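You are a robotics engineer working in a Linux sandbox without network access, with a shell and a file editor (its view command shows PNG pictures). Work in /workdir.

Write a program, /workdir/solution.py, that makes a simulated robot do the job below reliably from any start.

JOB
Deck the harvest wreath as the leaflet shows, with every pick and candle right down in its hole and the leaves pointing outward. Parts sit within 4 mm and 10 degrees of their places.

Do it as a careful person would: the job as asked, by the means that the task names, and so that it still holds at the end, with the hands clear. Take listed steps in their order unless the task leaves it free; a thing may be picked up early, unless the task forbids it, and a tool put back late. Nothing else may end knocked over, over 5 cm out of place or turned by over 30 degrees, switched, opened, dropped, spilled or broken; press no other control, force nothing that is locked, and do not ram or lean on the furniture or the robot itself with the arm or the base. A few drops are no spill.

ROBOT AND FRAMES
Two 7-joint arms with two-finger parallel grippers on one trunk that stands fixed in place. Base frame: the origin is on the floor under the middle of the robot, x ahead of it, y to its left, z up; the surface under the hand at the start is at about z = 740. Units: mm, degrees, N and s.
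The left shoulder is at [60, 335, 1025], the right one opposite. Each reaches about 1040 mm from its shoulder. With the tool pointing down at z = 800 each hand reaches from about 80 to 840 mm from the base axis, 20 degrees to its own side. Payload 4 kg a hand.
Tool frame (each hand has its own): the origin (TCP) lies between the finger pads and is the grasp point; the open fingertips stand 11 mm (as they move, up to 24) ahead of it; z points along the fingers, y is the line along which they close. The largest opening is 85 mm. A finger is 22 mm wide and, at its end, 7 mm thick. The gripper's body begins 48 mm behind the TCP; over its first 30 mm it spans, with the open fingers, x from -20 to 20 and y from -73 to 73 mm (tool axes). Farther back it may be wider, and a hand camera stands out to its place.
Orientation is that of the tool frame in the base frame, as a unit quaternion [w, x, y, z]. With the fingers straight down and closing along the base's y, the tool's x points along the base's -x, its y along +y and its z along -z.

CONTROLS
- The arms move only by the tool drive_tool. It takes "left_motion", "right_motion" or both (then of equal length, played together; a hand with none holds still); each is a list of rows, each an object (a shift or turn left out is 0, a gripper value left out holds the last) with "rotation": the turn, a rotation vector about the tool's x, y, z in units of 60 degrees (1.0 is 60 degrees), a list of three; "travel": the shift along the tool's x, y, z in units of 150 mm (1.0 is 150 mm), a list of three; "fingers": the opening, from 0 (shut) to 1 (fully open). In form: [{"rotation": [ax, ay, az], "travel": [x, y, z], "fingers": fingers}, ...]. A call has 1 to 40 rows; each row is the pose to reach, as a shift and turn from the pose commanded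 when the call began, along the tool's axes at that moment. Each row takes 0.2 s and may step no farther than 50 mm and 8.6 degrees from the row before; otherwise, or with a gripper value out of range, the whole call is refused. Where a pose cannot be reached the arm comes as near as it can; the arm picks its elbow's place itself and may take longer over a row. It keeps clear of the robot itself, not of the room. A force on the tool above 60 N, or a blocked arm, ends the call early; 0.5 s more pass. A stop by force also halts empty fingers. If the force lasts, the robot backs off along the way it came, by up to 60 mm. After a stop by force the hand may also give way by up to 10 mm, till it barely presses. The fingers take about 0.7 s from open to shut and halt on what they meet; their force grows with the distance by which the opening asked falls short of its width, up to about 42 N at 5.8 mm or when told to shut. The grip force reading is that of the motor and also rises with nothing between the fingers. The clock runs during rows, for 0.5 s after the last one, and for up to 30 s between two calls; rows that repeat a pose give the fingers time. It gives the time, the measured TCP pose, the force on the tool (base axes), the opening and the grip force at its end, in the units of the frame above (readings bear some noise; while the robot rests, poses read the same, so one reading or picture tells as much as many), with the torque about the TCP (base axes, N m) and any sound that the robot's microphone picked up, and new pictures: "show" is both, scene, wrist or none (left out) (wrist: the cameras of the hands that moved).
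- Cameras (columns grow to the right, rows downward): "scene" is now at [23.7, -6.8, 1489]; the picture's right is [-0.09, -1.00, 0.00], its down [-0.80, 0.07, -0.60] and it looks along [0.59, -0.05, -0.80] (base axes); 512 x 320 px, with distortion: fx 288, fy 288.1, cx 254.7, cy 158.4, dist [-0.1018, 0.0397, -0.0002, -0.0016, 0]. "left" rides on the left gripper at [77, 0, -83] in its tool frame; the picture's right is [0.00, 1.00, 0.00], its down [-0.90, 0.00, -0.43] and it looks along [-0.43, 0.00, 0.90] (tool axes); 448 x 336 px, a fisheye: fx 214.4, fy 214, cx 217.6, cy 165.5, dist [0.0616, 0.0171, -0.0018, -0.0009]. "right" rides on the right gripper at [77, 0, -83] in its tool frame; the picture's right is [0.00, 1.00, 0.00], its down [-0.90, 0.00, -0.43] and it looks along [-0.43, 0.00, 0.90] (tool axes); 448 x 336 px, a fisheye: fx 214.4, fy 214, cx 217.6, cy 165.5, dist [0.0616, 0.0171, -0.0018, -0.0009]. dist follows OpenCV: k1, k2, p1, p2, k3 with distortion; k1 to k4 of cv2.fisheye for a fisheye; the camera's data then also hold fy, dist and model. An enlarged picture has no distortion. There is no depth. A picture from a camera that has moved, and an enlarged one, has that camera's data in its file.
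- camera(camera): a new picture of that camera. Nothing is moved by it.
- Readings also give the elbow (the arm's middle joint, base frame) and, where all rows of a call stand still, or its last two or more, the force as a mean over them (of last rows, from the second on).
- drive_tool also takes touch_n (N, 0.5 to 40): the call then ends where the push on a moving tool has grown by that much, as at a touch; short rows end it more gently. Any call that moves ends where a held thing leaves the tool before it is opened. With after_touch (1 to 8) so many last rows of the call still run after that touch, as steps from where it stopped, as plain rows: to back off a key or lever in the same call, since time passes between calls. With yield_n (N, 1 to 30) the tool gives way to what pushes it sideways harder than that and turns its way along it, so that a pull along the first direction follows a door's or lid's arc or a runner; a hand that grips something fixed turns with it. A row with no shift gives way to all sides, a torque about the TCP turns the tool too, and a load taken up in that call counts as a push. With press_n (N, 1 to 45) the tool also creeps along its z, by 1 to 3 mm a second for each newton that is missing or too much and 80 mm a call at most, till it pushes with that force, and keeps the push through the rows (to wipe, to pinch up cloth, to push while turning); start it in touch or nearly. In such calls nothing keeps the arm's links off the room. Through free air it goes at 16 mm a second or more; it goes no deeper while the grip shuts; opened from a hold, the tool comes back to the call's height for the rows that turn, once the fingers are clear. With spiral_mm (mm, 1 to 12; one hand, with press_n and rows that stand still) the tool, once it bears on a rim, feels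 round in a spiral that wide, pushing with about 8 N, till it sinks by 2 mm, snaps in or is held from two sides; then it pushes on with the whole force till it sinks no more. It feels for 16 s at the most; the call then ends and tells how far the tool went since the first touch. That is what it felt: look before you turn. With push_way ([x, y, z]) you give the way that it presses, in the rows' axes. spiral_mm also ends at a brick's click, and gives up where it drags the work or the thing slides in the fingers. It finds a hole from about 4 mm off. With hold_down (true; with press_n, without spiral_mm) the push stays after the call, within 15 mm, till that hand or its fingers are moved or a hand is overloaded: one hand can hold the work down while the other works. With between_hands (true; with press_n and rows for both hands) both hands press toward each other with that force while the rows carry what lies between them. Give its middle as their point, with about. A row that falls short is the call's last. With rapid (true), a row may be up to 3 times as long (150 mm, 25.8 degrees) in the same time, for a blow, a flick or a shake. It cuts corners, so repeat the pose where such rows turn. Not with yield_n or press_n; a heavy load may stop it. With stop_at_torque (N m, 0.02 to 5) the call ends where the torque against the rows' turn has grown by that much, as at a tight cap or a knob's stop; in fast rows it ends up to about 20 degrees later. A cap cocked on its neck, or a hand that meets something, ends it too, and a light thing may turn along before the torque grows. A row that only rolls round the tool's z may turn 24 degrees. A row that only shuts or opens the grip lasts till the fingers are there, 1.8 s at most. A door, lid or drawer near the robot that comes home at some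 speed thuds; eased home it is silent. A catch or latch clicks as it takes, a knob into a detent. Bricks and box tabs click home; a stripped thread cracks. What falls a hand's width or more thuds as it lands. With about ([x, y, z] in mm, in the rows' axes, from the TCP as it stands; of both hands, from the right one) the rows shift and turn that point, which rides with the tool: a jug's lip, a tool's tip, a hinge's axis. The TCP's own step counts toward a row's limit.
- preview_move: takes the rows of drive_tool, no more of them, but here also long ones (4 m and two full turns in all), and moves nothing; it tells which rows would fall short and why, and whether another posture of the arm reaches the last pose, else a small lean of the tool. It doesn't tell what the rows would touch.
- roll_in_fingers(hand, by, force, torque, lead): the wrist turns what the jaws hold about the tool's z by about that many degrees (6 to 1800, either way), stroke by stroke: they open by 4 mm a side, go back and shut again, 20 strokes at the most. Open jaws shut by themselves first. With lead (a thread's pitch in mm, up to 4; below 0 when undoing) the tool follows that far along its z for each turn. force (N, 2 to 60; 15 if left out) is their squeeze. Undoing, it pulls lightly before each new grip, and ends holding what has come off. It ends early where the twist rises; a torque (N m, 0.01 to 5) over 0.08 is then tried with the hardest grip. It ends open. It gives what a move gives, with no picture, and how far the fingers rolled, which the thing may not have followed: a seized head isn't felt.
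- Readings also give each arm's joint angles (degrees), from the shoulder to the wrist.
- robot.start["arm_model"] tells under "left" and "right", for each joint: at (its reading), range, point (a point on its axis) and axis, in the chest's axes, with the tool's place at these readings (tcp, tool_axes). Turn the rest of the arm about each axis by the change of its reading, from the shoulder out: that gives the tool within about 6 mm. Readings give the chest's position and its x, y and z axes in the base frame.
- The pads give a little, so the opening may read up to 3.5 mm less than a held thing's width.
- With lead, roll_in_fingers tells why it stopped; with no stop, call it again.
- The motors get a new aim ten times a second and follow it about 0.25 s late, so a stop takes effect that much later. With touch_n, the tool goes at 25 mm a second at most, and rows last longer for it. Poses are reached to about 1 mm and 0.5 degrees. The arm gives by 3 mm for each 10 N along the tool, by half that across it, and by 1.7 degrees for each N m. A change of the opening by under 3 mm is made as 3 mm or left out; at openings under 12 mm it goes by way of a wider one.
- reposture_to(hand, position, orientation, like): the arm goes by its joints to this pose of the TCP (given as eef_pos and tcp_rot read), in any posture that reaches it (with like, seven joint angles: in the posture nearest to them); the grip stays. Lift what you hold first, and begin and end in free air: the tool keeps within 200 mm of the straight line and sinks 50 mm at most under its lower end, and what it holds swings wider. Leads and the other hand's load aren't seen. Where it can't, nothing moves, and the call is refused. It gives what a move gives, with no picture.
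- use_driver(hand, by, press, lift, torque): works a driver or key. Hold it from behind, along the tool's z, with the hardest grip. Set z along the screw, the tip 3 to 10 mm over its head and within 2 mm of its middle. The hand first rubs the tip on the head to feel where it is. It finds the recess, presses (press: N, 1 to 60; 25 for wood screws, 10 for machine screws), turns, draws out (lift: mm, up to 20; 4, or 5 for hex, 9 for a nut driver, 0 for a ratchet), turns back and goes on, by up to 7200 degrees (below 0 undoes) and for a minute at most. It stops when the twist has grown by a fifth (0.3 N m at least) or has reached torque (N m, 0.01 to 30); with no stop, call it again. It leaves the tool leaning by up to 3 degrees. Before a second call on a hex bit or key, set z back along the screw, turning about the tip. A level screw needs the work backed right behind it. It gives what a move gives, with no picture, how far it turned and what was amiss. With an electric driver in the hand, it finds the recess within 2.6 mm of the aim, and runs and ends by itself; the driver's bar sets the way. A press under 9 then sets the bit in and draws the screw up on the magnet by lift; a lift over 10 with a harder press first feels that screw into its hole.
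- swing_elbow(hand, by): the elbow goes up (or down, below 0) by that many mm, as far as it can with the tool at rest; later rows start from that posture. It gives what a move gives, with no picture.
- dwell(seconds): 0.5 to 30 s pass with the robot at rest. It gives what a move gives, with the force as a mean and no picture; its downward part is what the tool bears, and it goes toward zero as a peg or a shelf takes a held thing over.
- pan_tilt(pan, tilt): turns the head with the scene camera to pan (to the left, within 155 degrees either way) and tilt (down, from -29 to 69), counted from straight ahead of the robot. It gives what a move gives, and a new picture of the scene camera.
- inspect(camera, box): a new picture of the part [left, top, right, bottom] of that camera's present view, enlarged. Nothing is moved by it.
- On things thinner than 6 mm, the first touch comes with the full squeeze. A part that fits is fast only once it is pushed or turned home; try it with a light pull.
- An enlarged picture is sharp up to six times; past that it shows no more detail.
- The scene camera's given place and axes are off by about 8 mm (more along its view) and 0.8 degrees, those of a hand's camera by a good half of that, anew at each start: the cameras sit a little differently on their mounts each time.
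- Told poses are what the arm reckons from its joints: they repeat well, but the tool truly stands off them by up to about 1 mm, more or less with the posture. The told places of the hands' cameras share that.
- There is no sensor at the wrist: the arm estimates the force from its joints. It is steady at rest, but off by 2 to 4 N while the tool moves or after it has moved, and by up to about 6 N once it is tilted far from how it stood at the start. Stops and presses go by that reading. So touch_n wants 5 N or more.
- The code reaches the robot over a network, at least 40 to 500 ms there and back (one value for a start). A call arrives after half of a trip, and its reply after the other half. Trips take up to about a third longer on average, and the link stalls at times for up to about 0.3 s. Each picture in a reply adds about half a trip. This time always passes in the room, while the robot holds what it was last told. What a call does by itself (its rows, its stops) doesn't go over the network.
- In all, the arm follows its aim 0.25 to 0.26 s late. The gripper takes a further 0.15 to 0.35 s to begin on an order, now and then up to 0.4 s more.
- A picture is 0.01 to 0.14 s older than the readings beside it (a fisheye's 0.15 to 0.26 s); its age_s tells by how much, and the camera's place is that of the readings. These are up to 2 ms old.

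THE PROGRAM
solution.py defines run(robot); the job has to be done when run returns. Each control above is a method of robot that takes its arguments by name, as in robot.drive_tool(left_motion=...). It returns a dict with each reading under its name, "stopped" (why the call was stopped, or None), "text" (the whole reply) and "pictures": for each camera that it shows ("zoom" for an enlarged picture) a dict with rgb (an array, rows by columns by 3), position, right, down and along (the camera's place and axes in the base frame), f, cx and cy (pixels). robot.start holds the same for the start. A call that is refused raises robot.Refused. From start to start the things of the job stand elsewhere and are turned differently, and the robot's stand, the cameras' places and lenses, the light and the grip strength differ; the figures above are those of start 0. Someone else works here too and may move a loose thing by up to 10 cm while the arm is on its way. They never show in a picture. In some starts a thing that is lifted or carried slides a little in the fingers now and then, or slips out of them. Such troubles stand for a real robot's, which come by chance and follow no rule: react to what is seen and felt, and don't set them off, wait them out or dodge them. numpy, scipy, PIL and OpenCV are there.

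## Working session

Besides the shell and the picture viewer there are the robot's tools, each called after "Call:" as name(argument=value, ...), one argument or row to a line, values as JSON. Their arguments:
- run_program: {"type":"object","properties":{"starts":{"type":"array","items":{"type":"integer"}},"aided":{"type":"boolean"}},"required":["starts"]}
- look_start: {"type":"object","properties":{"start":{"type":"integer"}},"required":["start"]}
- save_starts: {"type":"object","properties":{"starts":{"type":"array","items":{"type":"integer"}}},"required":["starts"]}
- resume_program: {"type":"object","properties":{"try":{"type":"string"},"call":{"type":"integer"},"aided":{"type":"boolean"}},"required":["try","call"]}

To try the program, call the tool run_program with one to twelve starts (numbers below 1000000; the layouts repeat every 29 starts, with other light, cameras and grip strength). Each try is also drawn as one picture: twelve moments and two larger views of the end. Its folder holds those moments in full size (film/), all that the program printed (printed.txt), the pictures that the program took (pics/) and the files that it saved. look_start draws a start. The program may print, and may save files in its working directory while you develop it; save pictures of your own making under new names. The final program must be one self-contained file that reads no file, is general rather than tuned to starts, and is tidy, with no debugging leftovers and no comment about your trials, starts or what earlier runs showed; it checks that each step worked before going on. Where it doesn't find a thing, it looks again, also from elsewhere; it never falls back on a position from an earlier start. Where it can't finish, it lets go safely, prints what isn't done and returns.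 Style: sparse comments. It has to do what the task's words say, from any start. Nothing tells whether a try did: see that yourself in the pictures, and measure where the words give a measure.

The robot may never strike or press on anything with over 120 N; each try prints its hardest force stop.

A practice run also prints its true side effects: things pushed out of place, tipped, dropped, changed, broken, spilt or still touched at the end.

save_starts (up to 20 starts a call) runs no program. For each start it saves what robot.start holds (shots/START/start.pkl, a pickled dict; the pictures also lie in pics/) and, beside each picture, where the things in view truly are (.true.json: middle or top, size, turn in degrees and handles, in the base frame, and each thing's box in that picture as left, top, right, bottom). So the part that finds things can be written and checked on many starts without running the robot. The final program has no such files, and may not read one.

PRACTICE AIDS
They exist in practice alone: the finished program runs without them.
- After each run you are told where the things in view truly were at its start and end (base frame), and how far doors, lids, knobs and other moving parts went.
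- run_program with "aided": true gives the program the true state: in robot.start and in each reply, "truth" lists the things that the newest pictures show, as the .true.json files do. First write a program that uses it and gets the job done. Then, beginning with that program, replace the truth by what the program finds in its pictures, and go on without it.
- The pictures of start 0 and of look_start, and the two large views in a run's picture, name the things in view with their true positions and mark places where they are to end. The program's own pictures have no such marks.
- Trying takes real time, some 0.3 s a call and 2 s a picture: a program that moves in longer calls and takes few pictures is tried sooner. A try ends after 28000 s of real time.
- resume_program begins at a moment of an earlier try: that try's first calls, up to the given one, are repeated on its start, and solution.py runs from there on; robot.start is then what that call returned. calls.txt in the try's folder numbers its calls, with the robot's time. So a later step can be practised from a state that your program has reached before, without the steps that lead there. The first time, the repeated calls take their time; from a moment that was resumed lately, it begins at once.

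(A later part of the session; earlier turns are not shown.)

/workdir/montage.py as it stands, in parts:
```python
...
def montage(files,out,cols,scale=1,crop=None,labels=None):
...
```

Call:
run_program(
  starts=[1040,1041,1042,1043,1044,1045,1046,1047,1048,1049,1050,1051],
)

```text
start 1040: the program ran to its end; ended at 1231 s after 580 calls; force stops 0; side effects: none; picture: runs/041_start1040/film.png
truly, at the start (base frame, mm): vine wreath ring middle [605.0, -65.0, 762.0], turned -90.0 degrees; beeswax candle middle [645.0, 210.0, 792.0], turned -90.0 degrees; red leaf pick middle [414.0, 256.0, 745.0], turned 23.0 degrees; orange pumpkin pick middle [418.0, 107.0, 766.0], turned 156.0 degrees; pine cone pick middle [640.0, 125.0, 783.0], turned -90.0 degrees; beeswax candle middle [710.0, 210.0, 792.0], turned -90.0 degrees; yellow leaf pick middle [570.0, 228.0, 779.0], turned 0.0 degrees; white pumpkin pick middle [559.0, 154.0, 775.0], turned 150.0 degrees; pine cone pick middle [710.0, 125.0, 783.0], turned -90.0 degrees; beeswax candle middle [645.0, -340.0, 792.0], turned -90.0 degrees; red leaf pick middle [420.0, -430.0, 745.0], turned 180.0 degrees; orange pumpkin pick middle [459.0, -314.0, 766.0], turned -172.0 degrees; pine cone pick middle [640.0, -255.0, 783.0], turned -90.0 degrees; beeswax candle middle [710.0, -340.0, 792.0], turned -90.0 degrees; yellow leaf pick middle [572.0, -432.0, 755.0], turned -45.0 degrees; white pumpkin pick middle [570.0, -255.0, 777.0], turned -90.0 degrees
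truly, at the end (base frame, mm): vine wreath ring middle [605.0, -65.0, 762.0], turned -90.0 degrees; beeswax candle middle [677.0, 8.0, 797.0], turned -162.0 degrees; red leaf pick middle [717.0, -111.0, 784.0], turned -112.0 degrees; orange pumpkin pick middle [503.0, -65.0, 783.0], turned -151.0 degrees; pine cone pick middle [566.0, 30.0, 789.0], turned 28.0 degrees; beeswax candle middle [533.0, 7.0, 797.0], turned -109.0 degrees; yellow leaf pick middle [651.0, 46.0, 785.0], turned -24.0 degrees; white pumpkin pick middle [605.0, 38.0, 783.0], turned -118.0 degrees; pine cone pick middle [699.0, -26.0, 789.0], turned -135.0 degrees; beeswax candle middle [533.0, -137.0, 797.0], turned -148.0 degrees; red leaf pick middle [493.0, -19.0, 784.0], turned 69.0 degrees; orange pumpkin pick middle [707.0, -64.0, 783.0], turned -71.0 degrees; pine cone pick middle [511.0, -103.0, 789.0], turned -33.0 degrees; beeswax candle middle [678.0, -137.0, 797.0], turned -89.0 degrees; yellow leaf pick middle [558.0, -176.0, 784.0], turned 157.0 degrees; white pumpkin pick middle [605.0, -167.0, 783.0], turned -107.0 degrees
The wreath is decked.

start 1041: the program ran to its end; ended at 1262 s after 638 calls; force stops 0; side effects: none; picture: runs/041_start1041/film.png
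truly, at the start (base frame, mm): vine wreath ring middle [605.0, -15.0, 762.0], turned -90.0 degrees; beeswax candle middle [645.0, 260.0, 792.0], turned -90.0 degrees; red leaf pick middle [489.0, 211.0, 763.0], turned -141.0 degrees; orange pumpkin pick middle [435.0, 121.0, 766.0], turned 161.0 degrees; pine cone pick middle [640.0, 175.0, 783.0], turned -90.0 degrees; beeswax candle middle [710.0, 260.0, 792.0], turned -90.0 degrees; yellow leaf pick middle [570.0, 278.0, 779.0], turned 0.0 degrees; white pumpkin pick middle [558.0, 204.0, 775.0], turned 11.0 degrees; pine cone pick middle [710.0, 175.0, 783.0], turned -90.0 degrees; beeswax candle middle [645.0, -290.0, 792.0], turned -90.0 degrees; red leaf pick middle [416.0, -364.0, 745.0], turned -168.0 degrees; orange pumpkin pick middle [446.0, -239.0, 766.0], turned -59.0 degrees; pine cone pick middle [640.0, -205.0, 783.0], turned -90.0 degrees; beeswax candle middle [710.0, -290.0, 792.0], turned -90.0 degrees; yellow leaf pick middle [552.0, -386.0, 745.0], turned -64.0 degrees; white pumpkin pick middle [568.0, -232.0, 775.0], turned -40.0 degrees
truly, at the end (base frame, mm): vine wreath ring middle [605.0, -15.0, 762.0], turned -90.0 degrees; beeswax candle middle [533.0, 57.0, 797.0], turned -154.0 degrees; red leaf pick middle [494.0, 31.0, 785.0], turned 69.0 degrees; orange pumpkin pick middle [503.0, -15.0, 783.0], turned -93.0 degrees; pine cone pick middle [699.0, 24.0, 789.0], turned -162.0 degrees; beeswax candle middle [678.0, 57.0, 797.0], turned -105.0 degrees; yellow leaf pick middle [651.0, 97.0, 784.0], turned -23.0 degrees; white pumpkin pick middle [605.0, 87.0, 783.0], turned 92.0 degrees; pine cone pick middle [567.0, 79.0, 789.0], turned 17.0 degrees; beeswax candle middle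 [533.0, -87.0, 797.0], turned -120.0 degrees; red leaf pick middle [717.0, -61.0, 784.0], turned -113.0 degrees; orange pumpkin pick middle [707.0, -14.0, 783.0], turned -3.0 degrees; pine cone pick middle [511.0, -54.0, 789.0], turned 3.0 degrees; beeswax candle middle [678.0, -87.0, 797.0], turned -85.0 degrees; yellow leaf pick middle [559.0, -127.0, 785.0], turned 158.0 degrees; white pumpkin pick middle [606.0, -117.0, 783.0], turned -87.0 degrees
The wreath is decked.

start 1042: the program ran to its end; ended at 1466 s after 730 calls; force stops 0; side effects: none; picture: runs/041_start1042/film.png
truly, at the start (base frame, mm): vine wreath ring middle [620.0, -2.0, 762.0], turned 178.0 degrees; beeswax candle middle [645.0, 260.0, 792.0], turned -90.0 degrees; red leaf pick middle [412.0, 296.0, 745.0], turned 87.0 degrees; orange pumpkin pick middle [449.0, 172.0, 766.0], turned 105.0 degrees; pine cone pick middle [640.0, 175.0, 783.0], turned -90.0 degrees; beeswax candle middle [710.0, 260.0, 792.0], turned -90.0 degrees; yellow leaf pick middle [559.0, 266.0, 763.0], turned 172.0 degrees; white pumpkin pick middle [570.0, 175.0, 777.0], turned -90.0 degrees; pine cone pick middle [710.0, 175.0, 783.0], turned -90.0 degrees; beeswax candle middle [645.0, -290.0, 792.0], turned -90.0 degrees; red leaf pick middle [435.0, -336.0, 745.0], turned -161.0 degrees; orange pumpkin pick middle [473.0, -207.0, 775.0], turned -74.0 degrees; pine cone pick middle [665.0, -157.0, 765.0], turned -16.0 degrees; beeswax candle middle [710.0, -290.0, 792.0], turned -90.0 degrees; yellow leaf pick middle [537.0, -302.0, 763.0], turned 19.0 degrees; white pumpkin pick middle [570.0, -205.0, 777.0], turned -90.0 degrees
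truly, at the end (base frame, mm): vine wreath ring middle [620.0, -2.0, 762.0], turned 178.0 degrees; beeswax candle middle [550.0, 72.0, 797.0], turned -157.0 degrees; red leaf pick middle [731.0, -50.0, 784.0], turned -111.0 degrees; orange pumpkin pick middle [518.0, 0.0, 783.0], turned -14.0 degrees; pine cone pick middle [584.0, 93.0, 789.0], turned -2.0 degrees; beeswax candle middle [694.0, 68.0, 797.0], turned -94.0 degrees; yellow leaf pick middle [671.0, 108.0, 784.0], turned -27.0 degrees; white pumpkin pick middle [623.0, 100.0, 783.0], turned -177.0 degrees; pine cone pick middle [657.0, -97.0, 789.0], turned -77.0 degrees; beeswax candle middle [546.0, -72.0, 797.0], turned 125.0 degrees; red leaf pick middle [510.0, 49.0, 784.0], turned 62.0 degrees; orange pumpkin pick middle [722.0, -4.0, 783.0], turned -53.0 degrees; pine cone pick middle [716.0, 35.0, 789.0], turned -39.0 degrees; beeswax candle middle [691.0, -75.0, 797.0], turned -89.0 degrees; yellow leaf pick middle [572.0, -113.0, 784.0], turned 159.0 degrees; white pumpkin pick middle [618.0, -104.0, 783.0], turned 29.0 degrees
Trying again, as the yellow leaf slipped.
The wreath is decked.

start 1043: the program ran to its end; ended at 1661 s after 754 calls; force stops 0; side effects: none; picture: runs/041_start1043/film.png
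truly, at the start (base frame, mm): vine wreath ring middle [605.0, -15.0, 762.0], turned -90.0 degrees; beeswax candle middle [645.0, 260.0, 792.0], turned -90.0 degrees; red leaf pick middle [471.0, 270.0, 758.0], turned -148.0 degrees; orange pumpkin pick middle [425.0, 181.0, 759.0], turned -112.0 degrees; pine cone pick middle [640.0, 175.0, 783.0], turned -90.0 degrees; beeswax candle middle [710.0, 260.0, 792.0], turned -90.0 degrees; yellow leaf pick middle [570.0, 278.0, 779.0], turned 0.0 degrees; white pumpkin pick middle [566.0, 193.0, 777.0], turned -87.0 degrees; pine cone pick middle [757.0, 185.0, 761.0], turned 81.0 degrees; beeswax candle middle [645.0, -290.0, 792.0], turned -90.0 degrees; red leaf pick middle [548.0, -386.0, 745.0], turned -57.0 degrees; orange pumpkin pick middle [441.0, -225.0, 766.0], turned 23.0 degrees; pine cone pick middle [640.0, -205.0, 783.0], turned -90.0 degrees; beeswax candle middle [710.0, -290.0, 792.0], turned -90.0 degrees; yellow leaf pick middle [570.0, -308.0, 779.0], turned -180.0 degrees; white pumpkin pick middle [570.0, -205.0, 777.0], turned -90.0 degrees
truly, at the end (base frame, mm): vine wreath ring middle [605.0, -15.0, 762.0], turned -90.0 degrees; beeswax candle middle [677.0, 58.0, 797.0], turned 54.0 degrees; red leaf pick middle [493.0, 32.0, 784.0], turned 67.0 degrees; orange pumpkin pick middle [707.0, -14.0, 783.0], turned 113.0 degrees; pine cone pick middle [566.0, 79.0, 789.0], turned 21.0 degrees; beeswax candle middle [533.0, 57.0, 797.0], turned -91.0 degrees; yellow leaf pick middle [652.0, 97.0, 784.0], turned -23.0 degrees; white pumpkin pick middle [605.0, 88.0, 783.0], turned -116.0 degrees; pine cone pick middle [511.0, -54.0, 789.0], turned 137.0 degrees; beeswax candle middle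 [533.0, -86.0, 797.0], turned -19.0 degrees; red leaf pick middle [717.0, -61.0, 785.0], turned -113.0 degrees; orange pumpkin pick middle [503.0, -15.0, 783.0], turned -49.0 degrees; pine cone pick middle [699.0, 25.0, 789.0], turned -54.0 degrees; beeswax candle middle [677.0, -86.0, 797.0], turned -16.0 degrees; yellow leaf pick middle [560.0, -124.0, 785.0], turned 157.0 degrees; white pumpkin pick middle [606.0, -117.0, 783.0], turned 1.0 degrees
Trying again, as the pine cone has moved.
The wreath is decked.

start 1044: the program ran to its end; ended at 1041 s after 566 calls; force stops 0; side effects: none; picture: runs/041_start1044/film.png
truly, at the start (base frame, mm): vine wreath ring middle [607.0, -6.0, 762.0], turned -90.0 degrees; beeswax candle middle [646.0, 269.0, 792.0], turned -90.0 degrees; red leaf pick middle [486.0, 261.0, 763.0], turned -33.0 degrees; orange pumpkin pick middle [410.0, 132.0, 766.0], turned -136.0 degrees; pine cone pick middle [641.0, 184.0, 783.0], turned -90.0 degrees; beeswax candle middle [711.0, 270.0, 792.0], turned -90.0 degrees; yellow leaf pick middle [571.0, 287.0, 779.0], turned 0.0 degrees; white pumpkin pick middle [571.0, 184.0, 777.0], turned -90.0 degrees; pine cone pick middle [711.0, 185.0, 783.0], turned -90.0 degrees; beeswax candle middle [647.0, -281.0, 792.0], turned -90.0 degrees; red leaf pick middle [422.0, -371.0, 745.0], turned 179.0 degrees; orange pumpkin pick middle [444.0, -218.0, 766.0], turned -117.0 degrees; pine cone pick middle [642.0, -196.0, 783.0], turned -90.0 degrees; beeswax candle middle [712.0, -280.0, 792.0], turned -90.0 degrees; yellow leaf pick middle [501.0, -357.0, 745.0], turned 98.0 degrees; white pumpkin pick middle [553.0, -151.0, 764.0], turned -178.0 degrees
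truly, at the end (base frame, mm): vine wreath ring middle [607.0, -6.0, 762.0], turned -90.0 degrees; beeswax candle middle [534.0, 66.0, 797.0], turned -85.0 degrees; red leaf pick middle [718.0, -52.0, 785.0], turned -113.0 degrees; orange pumpkin pick middle [504.0, -6.0, 783.0], turned -54.0 degrees; pine cone pick middle [701.0, 33.0, 789.0], turned -101.0 degrees; beeswax candle middle [678.0, 66.0, 797.0], turned -42.0 degrees; yellow leaf pick middle [654.0, 106.0, 784.0], turned -25.0 degrees; white pumpkin pick middle [606.0, 96.0, 783.0], turned -45.0 degrees; pine cone pick middle [568.0, 89.0, 789.0], turned -79.0 degrees; beeswax candle middle [535.0, -78.0, 797.0], turned -130.0 degrees; red leaf pick middle [495.0, 40.0, 784.0], turned 68.0 degrees; orange pumpkin pick middle [709.0, -5.0, 783.0], turned -131.0 degrees; pine cone pick middle [512.0, -45.0, 789.0], turned -47.0 degrees; beeswax candle middle [679.0, -77.0, 797.0], turned -99.0 degrees; yellow leaf pick middle [561.0, -117.0, 785.0], turned 158.0 degrees; white pumpkin pick middle [607.0, -108.0, 783.0], turned -171.0 degrees
The wreath is decked.

start 1045: the program ran to its end; ended at 1013 s after 558 calls; force stops 0; side effects: none; picture: runs/041_start1045/film.png
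truly, at the start (base frame, mm): vine wreath ring middle [603.0, -7.0, 762.0], turned -90.0 degrees; beeswax candle middle [645.0, 267.0, 792.0], turned -90.0 degrees; red leaf pick middle [474.0, 232.0, 750.0], turned 112.0 degrees; orange pumpkin pick middle [401.0, 187.0, 766.0], turned 57.0 degrees; pine cone pick middle [640.0, 182.0, 783.0], turned -90.0 degrees; beeswax candle middle [710.0, 267.0, 792.0], turned -90.0 degrees; yellow leaf pick middle [570.0, 286.0, 779.0], turned 0.0 degrees; white pumpkin pick middle [570.0, 183.0, 777.0], turned -90.0 degrees; pine cone pick middle [710.0, 182.0, 783.0], turned -90.0 degrees; beeswax candle middle [641.0, -283.0, 792.0], turned -90.0 degrees; red leaf pick middle [535.0, -410.0, 745.0], turned -98.0 degrees; orange pumpkin pick middle [467.0, -233.0, 775.0], turned 149.0 degrees; pine cone pick middle [637.0, -198.0, 783.0], turned -90.0 degrees; beeswax candle middle [706.0, -283.0, 792.0], turned -90.0 degrees; yellow leaf pick middle [566.0, -300.0, 779.0], turned 180.0 degrees; white pumpkin pick middle [567.0, -197.0, 777.0], turned -90.0 degrees
truly, at the end (base frame, mm): vine wreath ring middle [603.0, -7.0, 762.0], turned -90.0 degrees; beeswax candle middle [532.0, 66.0, 797.0], turned -93.0 degrees; red leaf pick middle [715.0, -54.0, 785.0], turned -112.0 degrees; orange pumpkin pick middle [501.0, -7.0, 783.0], turned -36.0 degrees; pine cone pick middle [565.0, 87.0, 789.0], turned 17.0 degrees; beeswax candle middle [676.0, 64.0, 797.0], turned -13.0 degrees; yellow leaf pick middle [557.0, -118.0, 785.0], turned 159.0 degrees; white pumpkin pick middle [604.0, 95.0, 783.0], turned -91.0 degrees; pine cone pick middle [698.0, 31.0, 789.0], turned -134.0 degrees; beeswax candle middle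 [531.0, -79.0, 797.0], turned -148.0 degrees; red leaf pick middle [492.0, 39.0, 784.0], turned 68.0 degrees; orange pumpkin pick middle [705.0, -8.0, 783.0], turned 110.0 degrees; pine cone pick middle [509.0, -46.0, 789.0], turned -172.0 degrees; beeswax candle middle [675.0, -80.0, 797.0], turned -87.0 degrees; yellow leaf pick middle [651.0, 104.0, 784.0], turned -24.0 degrees; white pumpkin pick middle [603.0, -109.0, 783.0], turned 20.0 degrees
The wreath is decked.

start 1046: the program ran to its end; ended at 1952 s after 772 calls; force stops 0; side effects: none; picture: runs/041_start1046/film.png
truly, at the start (base frame, mm): vine wreath ring middle [605.0, -15.0, 762.0], turned -90.0 degrees; beeswax candle middle [645.0, 260.0, 792.0], turned -90.0 degrees; red leaf pick middle [444.0, 243.0, 749.0], turned -131.0 degrees; orange pumpkin pick middle [439.0, 135.0, 766.0], turned -156.0 degrees; pine cone pick middle [640.0, 175.0, 783.0], turned -90.0 degrees; beeswax candle middle [710.0, 260.0, 792.0], turned -90.0 degrees; yellow leaf pick middle [561.0, 262.0, 772.0], turned 173.0 degrees; white pumpkin pick middle [549.0, 195.0, 776.0], turned -30.0 degrees; pine cone pick middle [710.0, 175.0, 783.0], turned -90.0 degrees; beeswax candle middle [645.0, -290.0, 792.0], turned -90.0 degrees; red leaf pick middle [430.0, -351.0, 745.0], turned -107.0 degrees; orange pumpkin pick middle [458.0, -243.0, 766.0], turned -126.0 degrees; pine cone pick middle [640.0, -205.0, 783.0], turned -90.0 degrees; beeswax candle middle [710.0, -290.0, 792.0], turned -90.0 degrees; yellow leaf pick middle [570.0, -308.0, 779.0], turned -180.0 degrees; white pumpkin pick middle [585.0, -186.0, 777.0], turned -115.0 degrees
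truly, at the end (base frame, mm): vine wreath ring middle [605.0, -15.0, 762.0], turned -90.0 degrees; beeswax candle middle [677.0, 57.0, 797.0], turned -46.0 degrees; red leaf pick middle [717.0, -60.0, 784.0], turned -109.0 degrees; orange pumpkin pick middle [503.0, -15.0, 783.0], turned -88.0 degrees; pine cone pick middle [566.0, 79.0, 789.0], turned 32.0 degrees; beeswax candle middle [532.0, 57.0, 797.0], turned -122.0 degrees; yellow leaf pick middle [559.0, -127.0, 784.0], turned 159.0 degrees; white pumpkin pick middle [604.0, 87.0, 783.0], turned 70.0 degrees; pine cone pick middle [699.0, 24.0, 789.0], turned -76.0 degrees; beeswax candle middle [533.0, -87.0, 797.0], turned -50.0 degrees; red leaf pick middle [493.0, 31.0, 784.0], turned 68.0 degrees; orange pumpkin pick middle [707.0, -14.0, 783.0], turned -62.0 degrees; pine cone pick middle [645.0, -109.0, 789.0], turned -120.0 degrees; beeswax candle middle [677.0, -87.0, 797.0], turned -123.0 degrees; yellow leaf pick middle [652.0, 97.0, 784.0], turned -24.0 degrees; white pumpkin pick middle [606.0, -117.0, 783.0], turned -115.0 degrees
The wreath is decked.

start 1047: the program ran to its end; ended at 1178 s after 655 calls; force stops 0; side effects: none; picture: runs/041_start1047/film.png
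truly, at the start (base frame, mm): vine wreath ring middle [605.0, -15.0, 762.0], turned -90.0 degrees; beeswax candle middle [645.0, 260.0, 792.0], turned -90.0 degrees; red leaf pick middle [495.0, 244.0, 777.0], turned -116.0 degrees; orange pumpkin pick middle [474.0, 158.0, 775.0], turned 20.0 degrees; pine cone pick middle [640.0, 175.0, 783.0], turned -90.0 degrees; beeswax candle middle [710.0, 260.0, 792.0], turned -90.0 degrees; yellow leaf pick middle [570.0, 278.0, 779.0], turned 0.0 degrees; white pumpkin pick middle [570.0, 175.0, 777.0], turned -90.0 degrees; pine cone pick middle [710.0, 175.0, 783.0], turned -90.0 degrees; beeswax candle middle [645.0, -290.0, 792.0], turned -90.0 degrees; red leaf pick middle [489.0, -302.0, 763.0], turned 3.0 degrees; orange pumpkin pick middle [420.0, -225.0, 766.0], turned 161.0 degrees; pine cone pick middle [640.0, -205.0, 783.0], turned -90.0 degrees; beeswax candle middle [710.0, -290.0, 792.0], turned -90.0 degrees; yellow leaf pick middle [573.0, -382.0, 745.0], turned -80.0 degrees; white pumpkin pick middle [556.0, -185.0, 776.0], turned 65.0 degrees
truly, at the end (base frame, mm): vine wreath ring middle [605.0, -15.0, 762.0], turned -90.0 degrees; beeswax candle middle [678.0, 57.0, 797.0], turned -103.0 degrees; red leaf pick middle [494.0, 32.0, 785.0], turned 66.0 degrees; orange pumpkin pick middle [503.0, -15.0, 783.0], turned -69.0 degrees; pine cone pick middle [699.0, 24.0, 789.0], turned -143.0 degrees; beeswax candle middle [533.0, 57.0, 797.0], turned -121.0 degrees; yellow leaf pick middle [651.0, 97.0, 785.0], turned -22.0 degrees; white pumpkin pick middle [605.0, 88.0, 783.0], turned -92.0 degrees; pine cone pick middle [566.0, 79.0, 789.0], turned 1.0 degrees; beeswax candle middle [677.0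, -86.0, 797.0], turned -61.0 degrees; red leaf pick middle [717.0, -61.0, 784.0], turned -112.0 degrees; orange pumpkin pick middle [707.0, -14.0, 783.0], turned 114.0 degrees; pine cone pick middle [511.0, -54.0, 789.0], turned 57.0 degrees; beeswax candle middle [532.0, -87.0, 797.0], turned 107.0 degrees; yellow leaf pick middle [560.0, -126.0, 785.0], turned 159.0 degrees; white pumpkin pick middle [605.0, -117.0, 783.0], turned 14.0 degrees
Trying again, as the red leaf has moved.
Trying again, as the yellow leaf slipped.
Trying again, as the red leaf has moved.
The wreath is decked.

start 1048: the program ran to its end; ended at 1103 s after 578 calls; force stops 0; side effects: none; picture: runs/041_start1048/film.png
truly, at the start (base frame, mm): vine wreath ring middle [601.0, -33.0, 762.0], turned 85.0 degrees; beeswax candle middle [645.0, 260.0, 792.0], turned -90.0 degrees; red leaf pick middle [485.0, 311.0, 750.0], turned -2.0 degrees; orange pumpkin pick middle [500.0, 175.0, 777.0], turned -90.0 degrees; pine cone pick middle [640.0, 175.0, 783.0], turned -90.0 degrees; beeswax candle middle [710.0, 260.0, 792.0], turned -90.0 degrees; yellow leaf pick middle [576.0, 313.0, 750.0], turned -18.0 degrees; white pumpkin pick middle [558.0, 204.0, 775.0], turned 131.0 degrees; pine cone pick middle [738.0, 190.0, 781.0], turned 75.0 degrees; beeswax candle middle [645.0, -290.0, 792.0], turned -90.0 degrees; red leaf pick middle [447.0, -380.0, 745.0], turned 125.0 degrees; orange pumpkin pick middle [418.0, -175.0, 766.0], turned -110.0 degrees; pine cone pick middle [640.0, -205.0, 783.0], turned -90.0 degrees; beeswax candle middle [710.0, -290.0, 792.0], turned -90.0 degrees; yellow leaf pick middle [570.0, -308.0, 779.0], turned -180.0 degrees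; white pumpkin pick middle [570.0, -205.0, 777.0], turned -90.0 degrees
truly, at the end (base frame, mm): vine wreath ring middle [601.0, -33.0, 762.0], turned 85.0 degrees; beeswax candle middle [534.0, 45.0, 797.0], turned -126.0 degrees; red leaf pick middle [493.0, 22.0, 784.0], turned 65.0 degrees; orange pumpkin pick middle [499.0, -25.0, 783.0], turned -159.0 degrees; pine cone pick middle [570.0, 64.0, 789.0], turned -91.0 degrees; beeswax candle middle [679.0, 33.0, 797.0], turned -123.0 degrees; yellow leaf pick middle [657.0, 75.0, 784.0], turned -29.0 degrees; white pumpkin pick middle [609.0, 69.0, 783.0], turned -146.0 degrees; pine cone pick middle [699.0, -1.0, 789.0], turned 36.0 degrees; beeswax candle middle [524.0, -99.0, 797.0], turned -147.0 degrees; red leaf pick middle [708.0, -87.0, 785.0], turned -117.0 degrees; orange pumpkin pick middle [703.0, -40.0, 783.0], turned -69.0 degrees; pine cone pick middle [504.0, -64.0, 789.0], turned -37.0 degrees; beeswax candle middle [667.0, -110.0, 797.0], turned -148.0 degrees; yellow leaf pick middle [545.0, -140.0, 785.0], turned 149.0 degrees; white pumpkin pick middle [593.0, -135.0, 783.0], turned -88.0 degrees
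The wreath is decked.

start 1049: the program ran to its end; ended at 904 s after 503 calls; force stops 0; side effects: none; picture: runs/041_start1049/film.png
truly, at the start (base frame, mm): vine wreath ring middle [604.0, -4.0, 762.0], turned -93.0 degrees; beeswax candle middle [656.0, 269.0, 792.0], turned -93.0 degrees; red leaf pick middle [493.0, 284.0, 758.0], turned -6.0 degrees; orange pumpkin pick middle [429.0, 243.0, 759.0], turned 32.0 degrees; pine cone pick middle [647.0, 184.0, 783.0], turned -93.0 degrees; beeswax candle middle [721.0, 266.0, 792.0], turned -93.0 degrees; yellow leaf pick middle [582.0, 290.0, 779.0], turned -3.0 degrees; white pumpkin pick middle [577.0, 187.0, 777.0], turned -93.0 degrees; pine cone pick middle [717.0, 181.0, 783.0], turned -93.0 degrees; beeswax candle middle [631.0, -281.0, 792.0], turned -93.0 degrees; red leaf pick middle [490.0, -325.0, 749.0], turned -38.0 degrees; orange pumpkin pick middle [410.0, -206.0, 766.0], turned -9.0 degrees; pine cone pick middle [630.0, -196.0, 783.0], turned -93.0 degrees; beeswax candle middle [696.0, -284.0, 792.0], turned -93.0 degrees; yellow leaf pick middle [555.0, -295.0, 779.0], turned 177.0 degrees; white pumpkin pick middle [560.0, -192.0, 777.0], turned -93.0 degrees
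truly, at the end (base frame, mm): vine wreath ring middle [604.0, -4.0, 762.0], turned -93.0 degrees; beeswax candle middle [535.0, 72.0, 797.0], turned -116.0 degrees; red leaf pick middle [494.0, 47.0, 784.0], turned 67.0 degrees; orange pumpkin pick middle [501.0, 0.0, 783.0], turned -79.0 degrees; pine cone pick middle [699.0, 30.0, 789.0], turned -57.0 degrees; beeswax candle middle [679.0, 65.0, 797.0], turned -58.0 degrees; yellow leaf pick middle [656.0, 104.0, 785.0], turned -29.0 degrees; white pumpkin pick middle [608.0, 98.0, 783.0], turned -47.0 degrees; pine cone pick middle [569.0, 92.0, 789.0], turned -8.0 degrees; beeswax candle middle [528.0, -72.0, 797.0], turned -25.0 degrees; red leaf pick middle [712.0, -56.0, 785.0], turned -116.0 degrees; orange pumpkin pick middle [706.0, -8.0, 783.0], turned 40.0 degrees; pine cone pick middle [508.0, -39.0, 789.0], turned -43.0 degrees; beeswax candle middle [673.0, -80.0, 797.0], turned -97.0 degrees; yellow leaf pick middle [552.0, -113.0, 785.0], turned 153.0 degrees; white pumpkin pick middle [599.0, -106.0, 783.0], turned -51.0 degrees
The wreath is decked.

start 1050: the program ran to its end; ended at 1077 s after 588 calls; force stops 0; side effects: none; picture: runs/041_start1050/film.png
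truly, at the start (base frame, mm): vine wreath ring middle [605.0, -15.0, 762.0], turned -90.0 degrees; beeswax candle middle [645.0, 260.0, 792.0], turned -90.0 degrees; red leaf pick middle [435.0, 213.0, 749.0], turned -115.0 degrees; orange pumpkin pick middle [467.0, 159.0, 775.0], turned -25.0 degrees; pine cone pick middle [640.0, 175.0, 783.0], turned -90.0 degrees; beeswax candle middle [710.0, 260.0, 792.0], turned -90.0 degrees; yellow leaf pick middle [551.0, 281.0, 763.0], turned 116.0 degrees; white pumpkin pick middle [570.0, 175.0, 777.0], turned -90.0 degrees; pine cone pick middle [710.0, 175.0, 783.0], turned -90.0 degrees; beeswax candle middle [645.0, -290.0, 792.0], turned -90.0 degrees; red leaf pick middle [387.0, -303.0, 745.0], turned 120.0 degrees; orange pumpkin pick middle [433.0, -134.0, 766.0], turned 152.0 degrees; pine cone pick middle [640.0, -205.0, 783.0], turned -90.0 degrees; beeswax candle middle [710.0, -290.0, 792.0], turned -90.0 degrees; yellow leaf pick middle [570.0, -308.0, 779.0], turned -180.0 degrees; white pumpkin pick middle [581.0, -186.0, 777.0], turned 168.0 degrees
truly, at the end (base frame, mm): vine wreath ring middle [605.0, -15.0, 762.0], turned -90.0 degrees; beeswax candle middle [677.0, 58.0, 797.0], turned -52.0 degrees; red leaf pick middle [716.0, -61.0, 785.0], turned -113.0 degrees; orange pumpkin pick middle [503.0, -15.0, 783.0], turned -45.0 degrees; pine cone pick middle [699.0, 25.0, 789.0], turned 166.0 degrees; beeswax candle middle [533.0, 57.0, 797.0], turned -140.0 degrees; yellow leaf pick middle [650.0, 97.0, 784.0], turned -19.0 degrees; white pumpkin pick middle [604.0, 87.0, 783.0], turned -139.0 degrees; pine cone pick middle [566.0, 80.0, 789.0], turned 74.0 degrees; beeswax candle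 middle [533.0, -87.0, 797.0], turned -135.0 degrees; red leaf pick middle [493.0, 31.0, 784.0], turned 69.0 degrees; orange pumpkin pick middle [707.0, -14.0, 783.0], turned 96.0 degrees; pine cone pick middle [644.0, -109.0, 789.0], turned -114.0 degrees; beeswax candle middle [678.0, -87.0, 797.0], turned -120.0 degrees; yellow leaf pick middle [559.0, -126.0, 785.0], turned 157.0 degrees; white pumpkin pick middle [606.0, -117.0, 783.0], turned 124.0 degrees
The wreath is decked.

start 1051: the program ran to its end; ended at 1245 s after 563 calls; force stops 0; side effects: none; picture: runs/041_start1051/film.png
truly, at the start (base frame, mm): vine wreath ring middle [605.0, -115.0, 762.0], turned -90.0 degrees; beeswax candle middle [645.0, 160.0, 792.0], turned -90.0 degrees; red leaf pick middle [477.0, 153.0, 751.0], turned 46.0 degrees; orange pumpkin pick middle [500.0, 75.0, 777.0], turned -90.0 degrees; pine cone pick middle [640.0, 75.0, 783.0], turned -90.0 degrees; beeswax candle middle [710.0, 160.0, 792.0], turned -90.0 degrees; yellow leaf pick middle [570.0, 178.0, 779.0], turned 0.0 degrees; white pumpkin pick middle [570.0, 103.0, 775.0], turned 91.0 degrees; pine cone pick middle [710.0, 75.0, 783.0], turned -90.0 degrees; beeswax candle middle [645.0, -390.0, 792.0], turned -90.0 degrees; red leaf pick middle [511.0, -435.0, 758.0], turned -3.0 degrees; orange pumpkin pick middle [413.0, -335.0, 766.0], turned 176.0 degrees; pine cone pick middle [640.0, -305.0, 783.0], turned -90.0 degrees; beeswax candle middle [710.0, -390.0, 792.0], turned -90.0 degrees; yellow leaf pick middle [570.0, -408.0, 779.0], turned -180.0 degrees; white pumpkin pick middle [570.0, -305.0, 777.0], turned -90.0 degrees
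truly, at the end (base frame, mm): vine wreath ring middle [605.0, -115.0, 762.0], turned -90.0 degrees; beeswax candle middle [533.0, -42.0, 797.0], turned 31.0 degrees; red leaf pick middle [716.0, -161.0, 785.0], turned -114.0 degrees; orange pumpkin pick middle [503.0, -115.0, 783.0], turned -170.0 degrees; pine cone pick middle [511.0, -154.0, 789.0], turned -105.0 degrees; beeswax candle middle [677.0, -42.0, 797.0], turned -134.0 degrees; yellow leaf pick middle [649.0, -3.0, 785.0], turned -17.0 degrees; white pumpkin pick middle [604.0, -13.0, 783.0], turned -133.0 degrees; pine cone pick middle [699.0, -76.0, 789.0], turned -118.0 degrees; beeswax candle middle [533.0, -186.0, 797.0], turned 27.0 degrees; red leaf pick middle [494.0, -69.0, 785.0], turned 68.0 degrees; orange pumpkin pick middle [707.0, -114.0, 783.0], turned 172.0 degrees; pine cone pick middle [566.0, -20.0, 789.0], turned -94.0 degrees; beeswax candle middle [677.0, -186.0, 797.0], turned -78.0 degrees; yellow leaf pick middle [558.0, -226.0, 784.0], turned 155.0 degrees; white pumpkin pick middle [606.0, -217.0, 783.0], turned -132.0 degrees
Trying again, as the red leaf has moved.
The wreath is decked.
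```

```bash
cd /workdir && cmp solution.py final_v7.py && echo same; ls runs | tail -15; ls runs/041_start1040; ls runs/041_start1040/film; wc solution.py; cat montage.py
```

```text
same
040_start209
040_start251
040_start90
041_start1040
041_start1041
041_start1042
041_start1043
041_start1044
041_start1045
041_start1046
041_start1047
041_start1048
041_start1049
041_start1050
041_start1051
calls.txt
film
film.png
pics
printed.txt
solution.py
00_0s.png
01_35s.png
02_84s.png
03_130s.png
04_202s.png
05_283s.png
06_438s.png
07_603s.png
08_745s.png
09_873s.png
10_1076s.png
11_1231s.png
 2039 11978 99276 solution.py
import sys,cv2,numpy as np
def montage(files,out,cols,scale=1,crop=None,labels=None):
    ims=[]
    for i,f in enumerate(files):
        im=cv2.imread(f) if isinstance(f,str) else f
        if crop: im=im[crop[1]:crop[3],crop[0]:crop[2]]
        im=cv2.resize(im,None,fx=scale,fy=scale,interpolation=cv2.INTER_CUBIC)
        if labels: cv2.putText(im,str(labels[i]),(3,15),0,0.5,(0,255,255),1)
        ims.append(im)
    h=max(i.shape[0] for i in ims); w=max(i.shape[1] for i in ims)
    rows=(len(ims)+cols-1)//cols
    M=np.zeros((rows*h,cols*w,3),np.uint8)
    for i,im in enumerate(ims):
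        M[i//cols*h:i//cols*h+im.shape[0],i%cols*w:i%cols*w+im.shape[1]]=im
    cv2.imwrite(out,M)
```

View /workdir/runs/041_start1040/film.png

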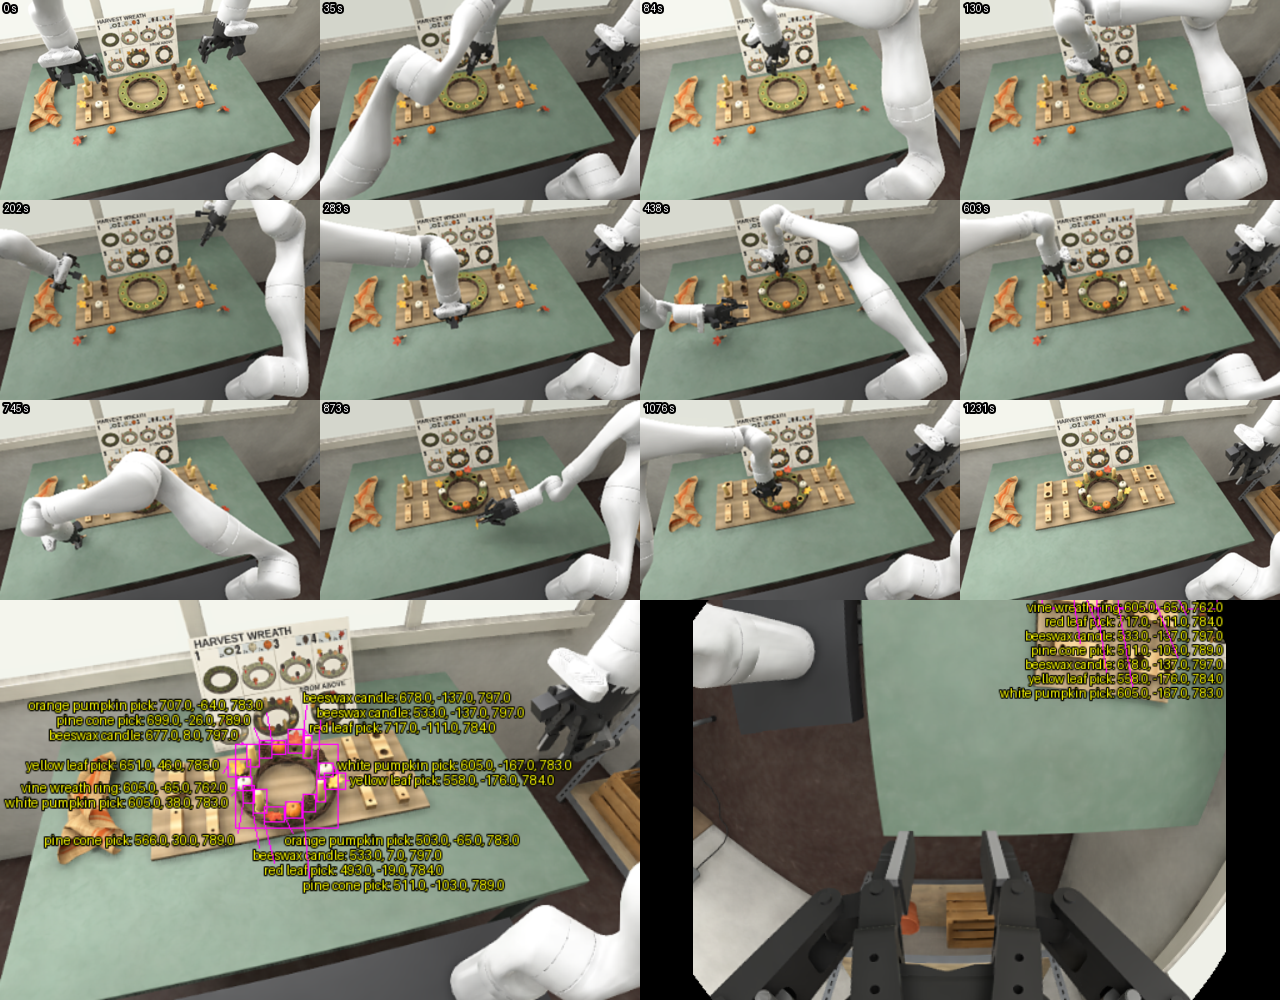

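```bash
cd /workdir && python -c "
import cv2
print(cv2.imread('runs/041_start1040/film.png').shape, cv2.imread('runs/041_start1040/film/11_1231s.png').shape)"; ls runs/041_start1040/pics | tail; ls runs/041_start1040/pics | wc -l; cat runs/041_start1040/printed.txt
```

```text
(1000, 1280, 3) (400, 640, 3)
622_zoom.json
622_zoom.png
630_zoom.json
630_zoom.png
633_zoom.json
633_zoom.png
636_zoom.json
636_zoom.png
639_zoom.json
639_zoom.png
250
The wreath is decked.
```

```bash
cd /workdir && for s in 1040 1041; do ls runs/041_start$s/pics/*.png | tail -8; done; tail -15 runs/041_start1040/calls.txt | cut -c1-200; python - <<'E'
import glob,cv2
from montage import montage
fs=[];ls=[]
for s in range(1040,1052):
    f=sorted(glob.glob(f'runs/041_start{s}/film/*.png'))[-1]
    fs.append(f);ls.append(s)
montage(fs,'v/end041.png',3,scale=0.8,labels=ls)
E
```

```text
runs/041_start1040/pics/608_zoom.png
runs/041_start1040/pics/612_zoom.png
runs/041_start1040/pics/621_zoom.png
runs/041_start1040/pics/622_zoom.png
runs/041_start1040/pics/630_zoom.png
runs/041_start1040/pics/633_zoom.png
runs/041_start1040/pics/636_zoom.png
runs/041_start1040/pics/639_zoom.png
runs/041_start1041/pics/668_zoom.png
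runs/041_start1041/pics/672_zoom.png
runs/041_start1041/pics/679_zoom.png
runs/041_start1041/pics/680_zoom.png
runs/041_start1041/pics/687_zoom.png
runs/041_start1041/pics/690_zoom.png
runs/041_start1041/pics/694_zoom.png
runs/041_start1041/pics/697_zoom.png
566 1200.5 s drive_tool
567 1202.9 s drive_tool
568 1204.3 s dwell
569 1204.6 s inspect
570 1207.2 s drive_tool
571 1208.5 s dwell
572 1208.8 s inspect
573 1213.4 s drive_tool
574 1214.7 s dwell
575 1215.0 s inspect
576 1219.3 s drive_tool
577 1220.7 s dwell
578 1221.0 s inspect
579 1226.0 s drive_tool
580 1230.8 s reposture_to
```

View /workdir/v/end041.png

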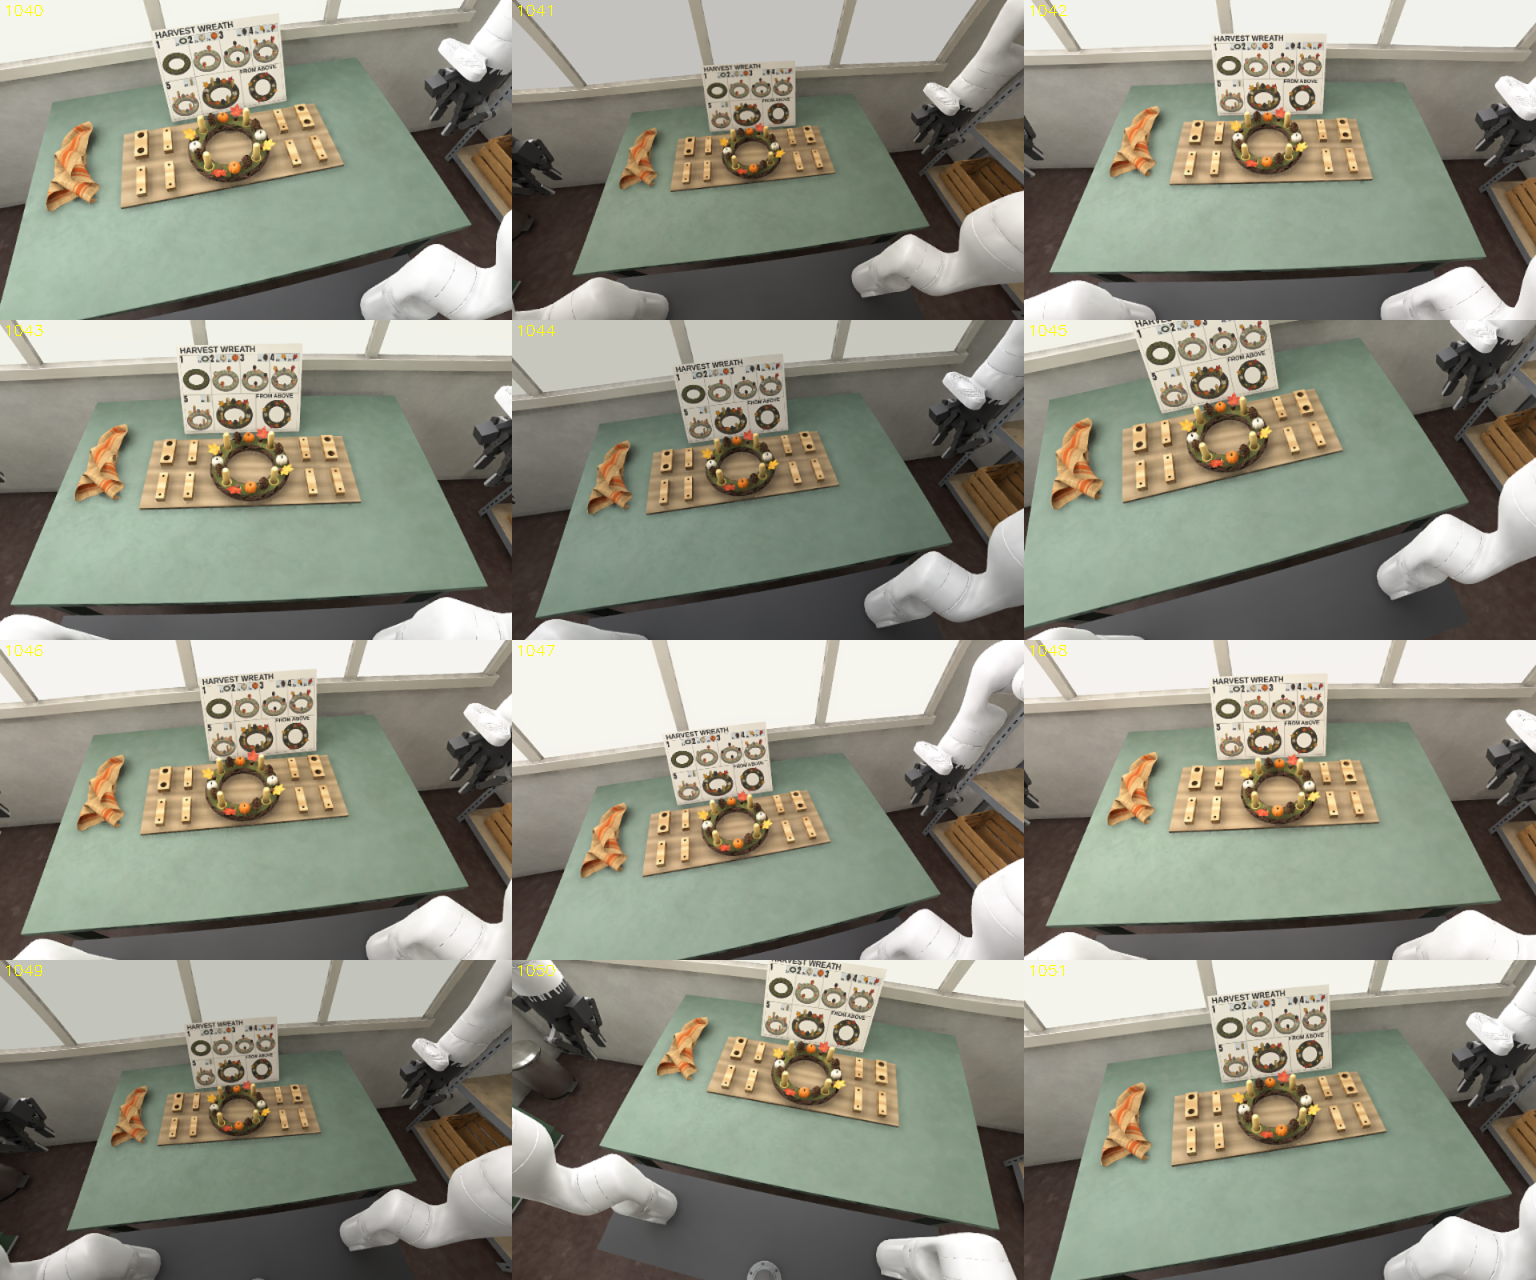

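```bash
cd /workdir && python - <<'E'
import glob,cv2
from montage import montage
for g,(a,b) in enumerate([(1040,1044),(1044,1048),(1048,1052)]):
    fs=[];ls=[]
    for s in range(a,b):
        z=sorted(glob.glob(f'runs/041_start{s}/pics/*_zoom.png'),key=lambda f:int(f.split('/')[-1].split('_')[0]))[-4:]
        for f in z:
            im=cv2.imread(f)
            fs.append(cv2.resize(im,(440,int(440*im.shape[0]/im.shape[1])),interpolation=cv2.INTER_AREA));ls.append(s)
    montage(fs,f'v/close041_{g}.png',4,labels=ls)
    print(cv2.imread(f'v/close041_{g}.png').shape, im.shape)
E
```

```text
(1760, 1760, 3) (448, 448, 3)
(1760, 1760, 3) (448, 448, 3)
(1760, 1760, 3) (448, 448, 3)
```

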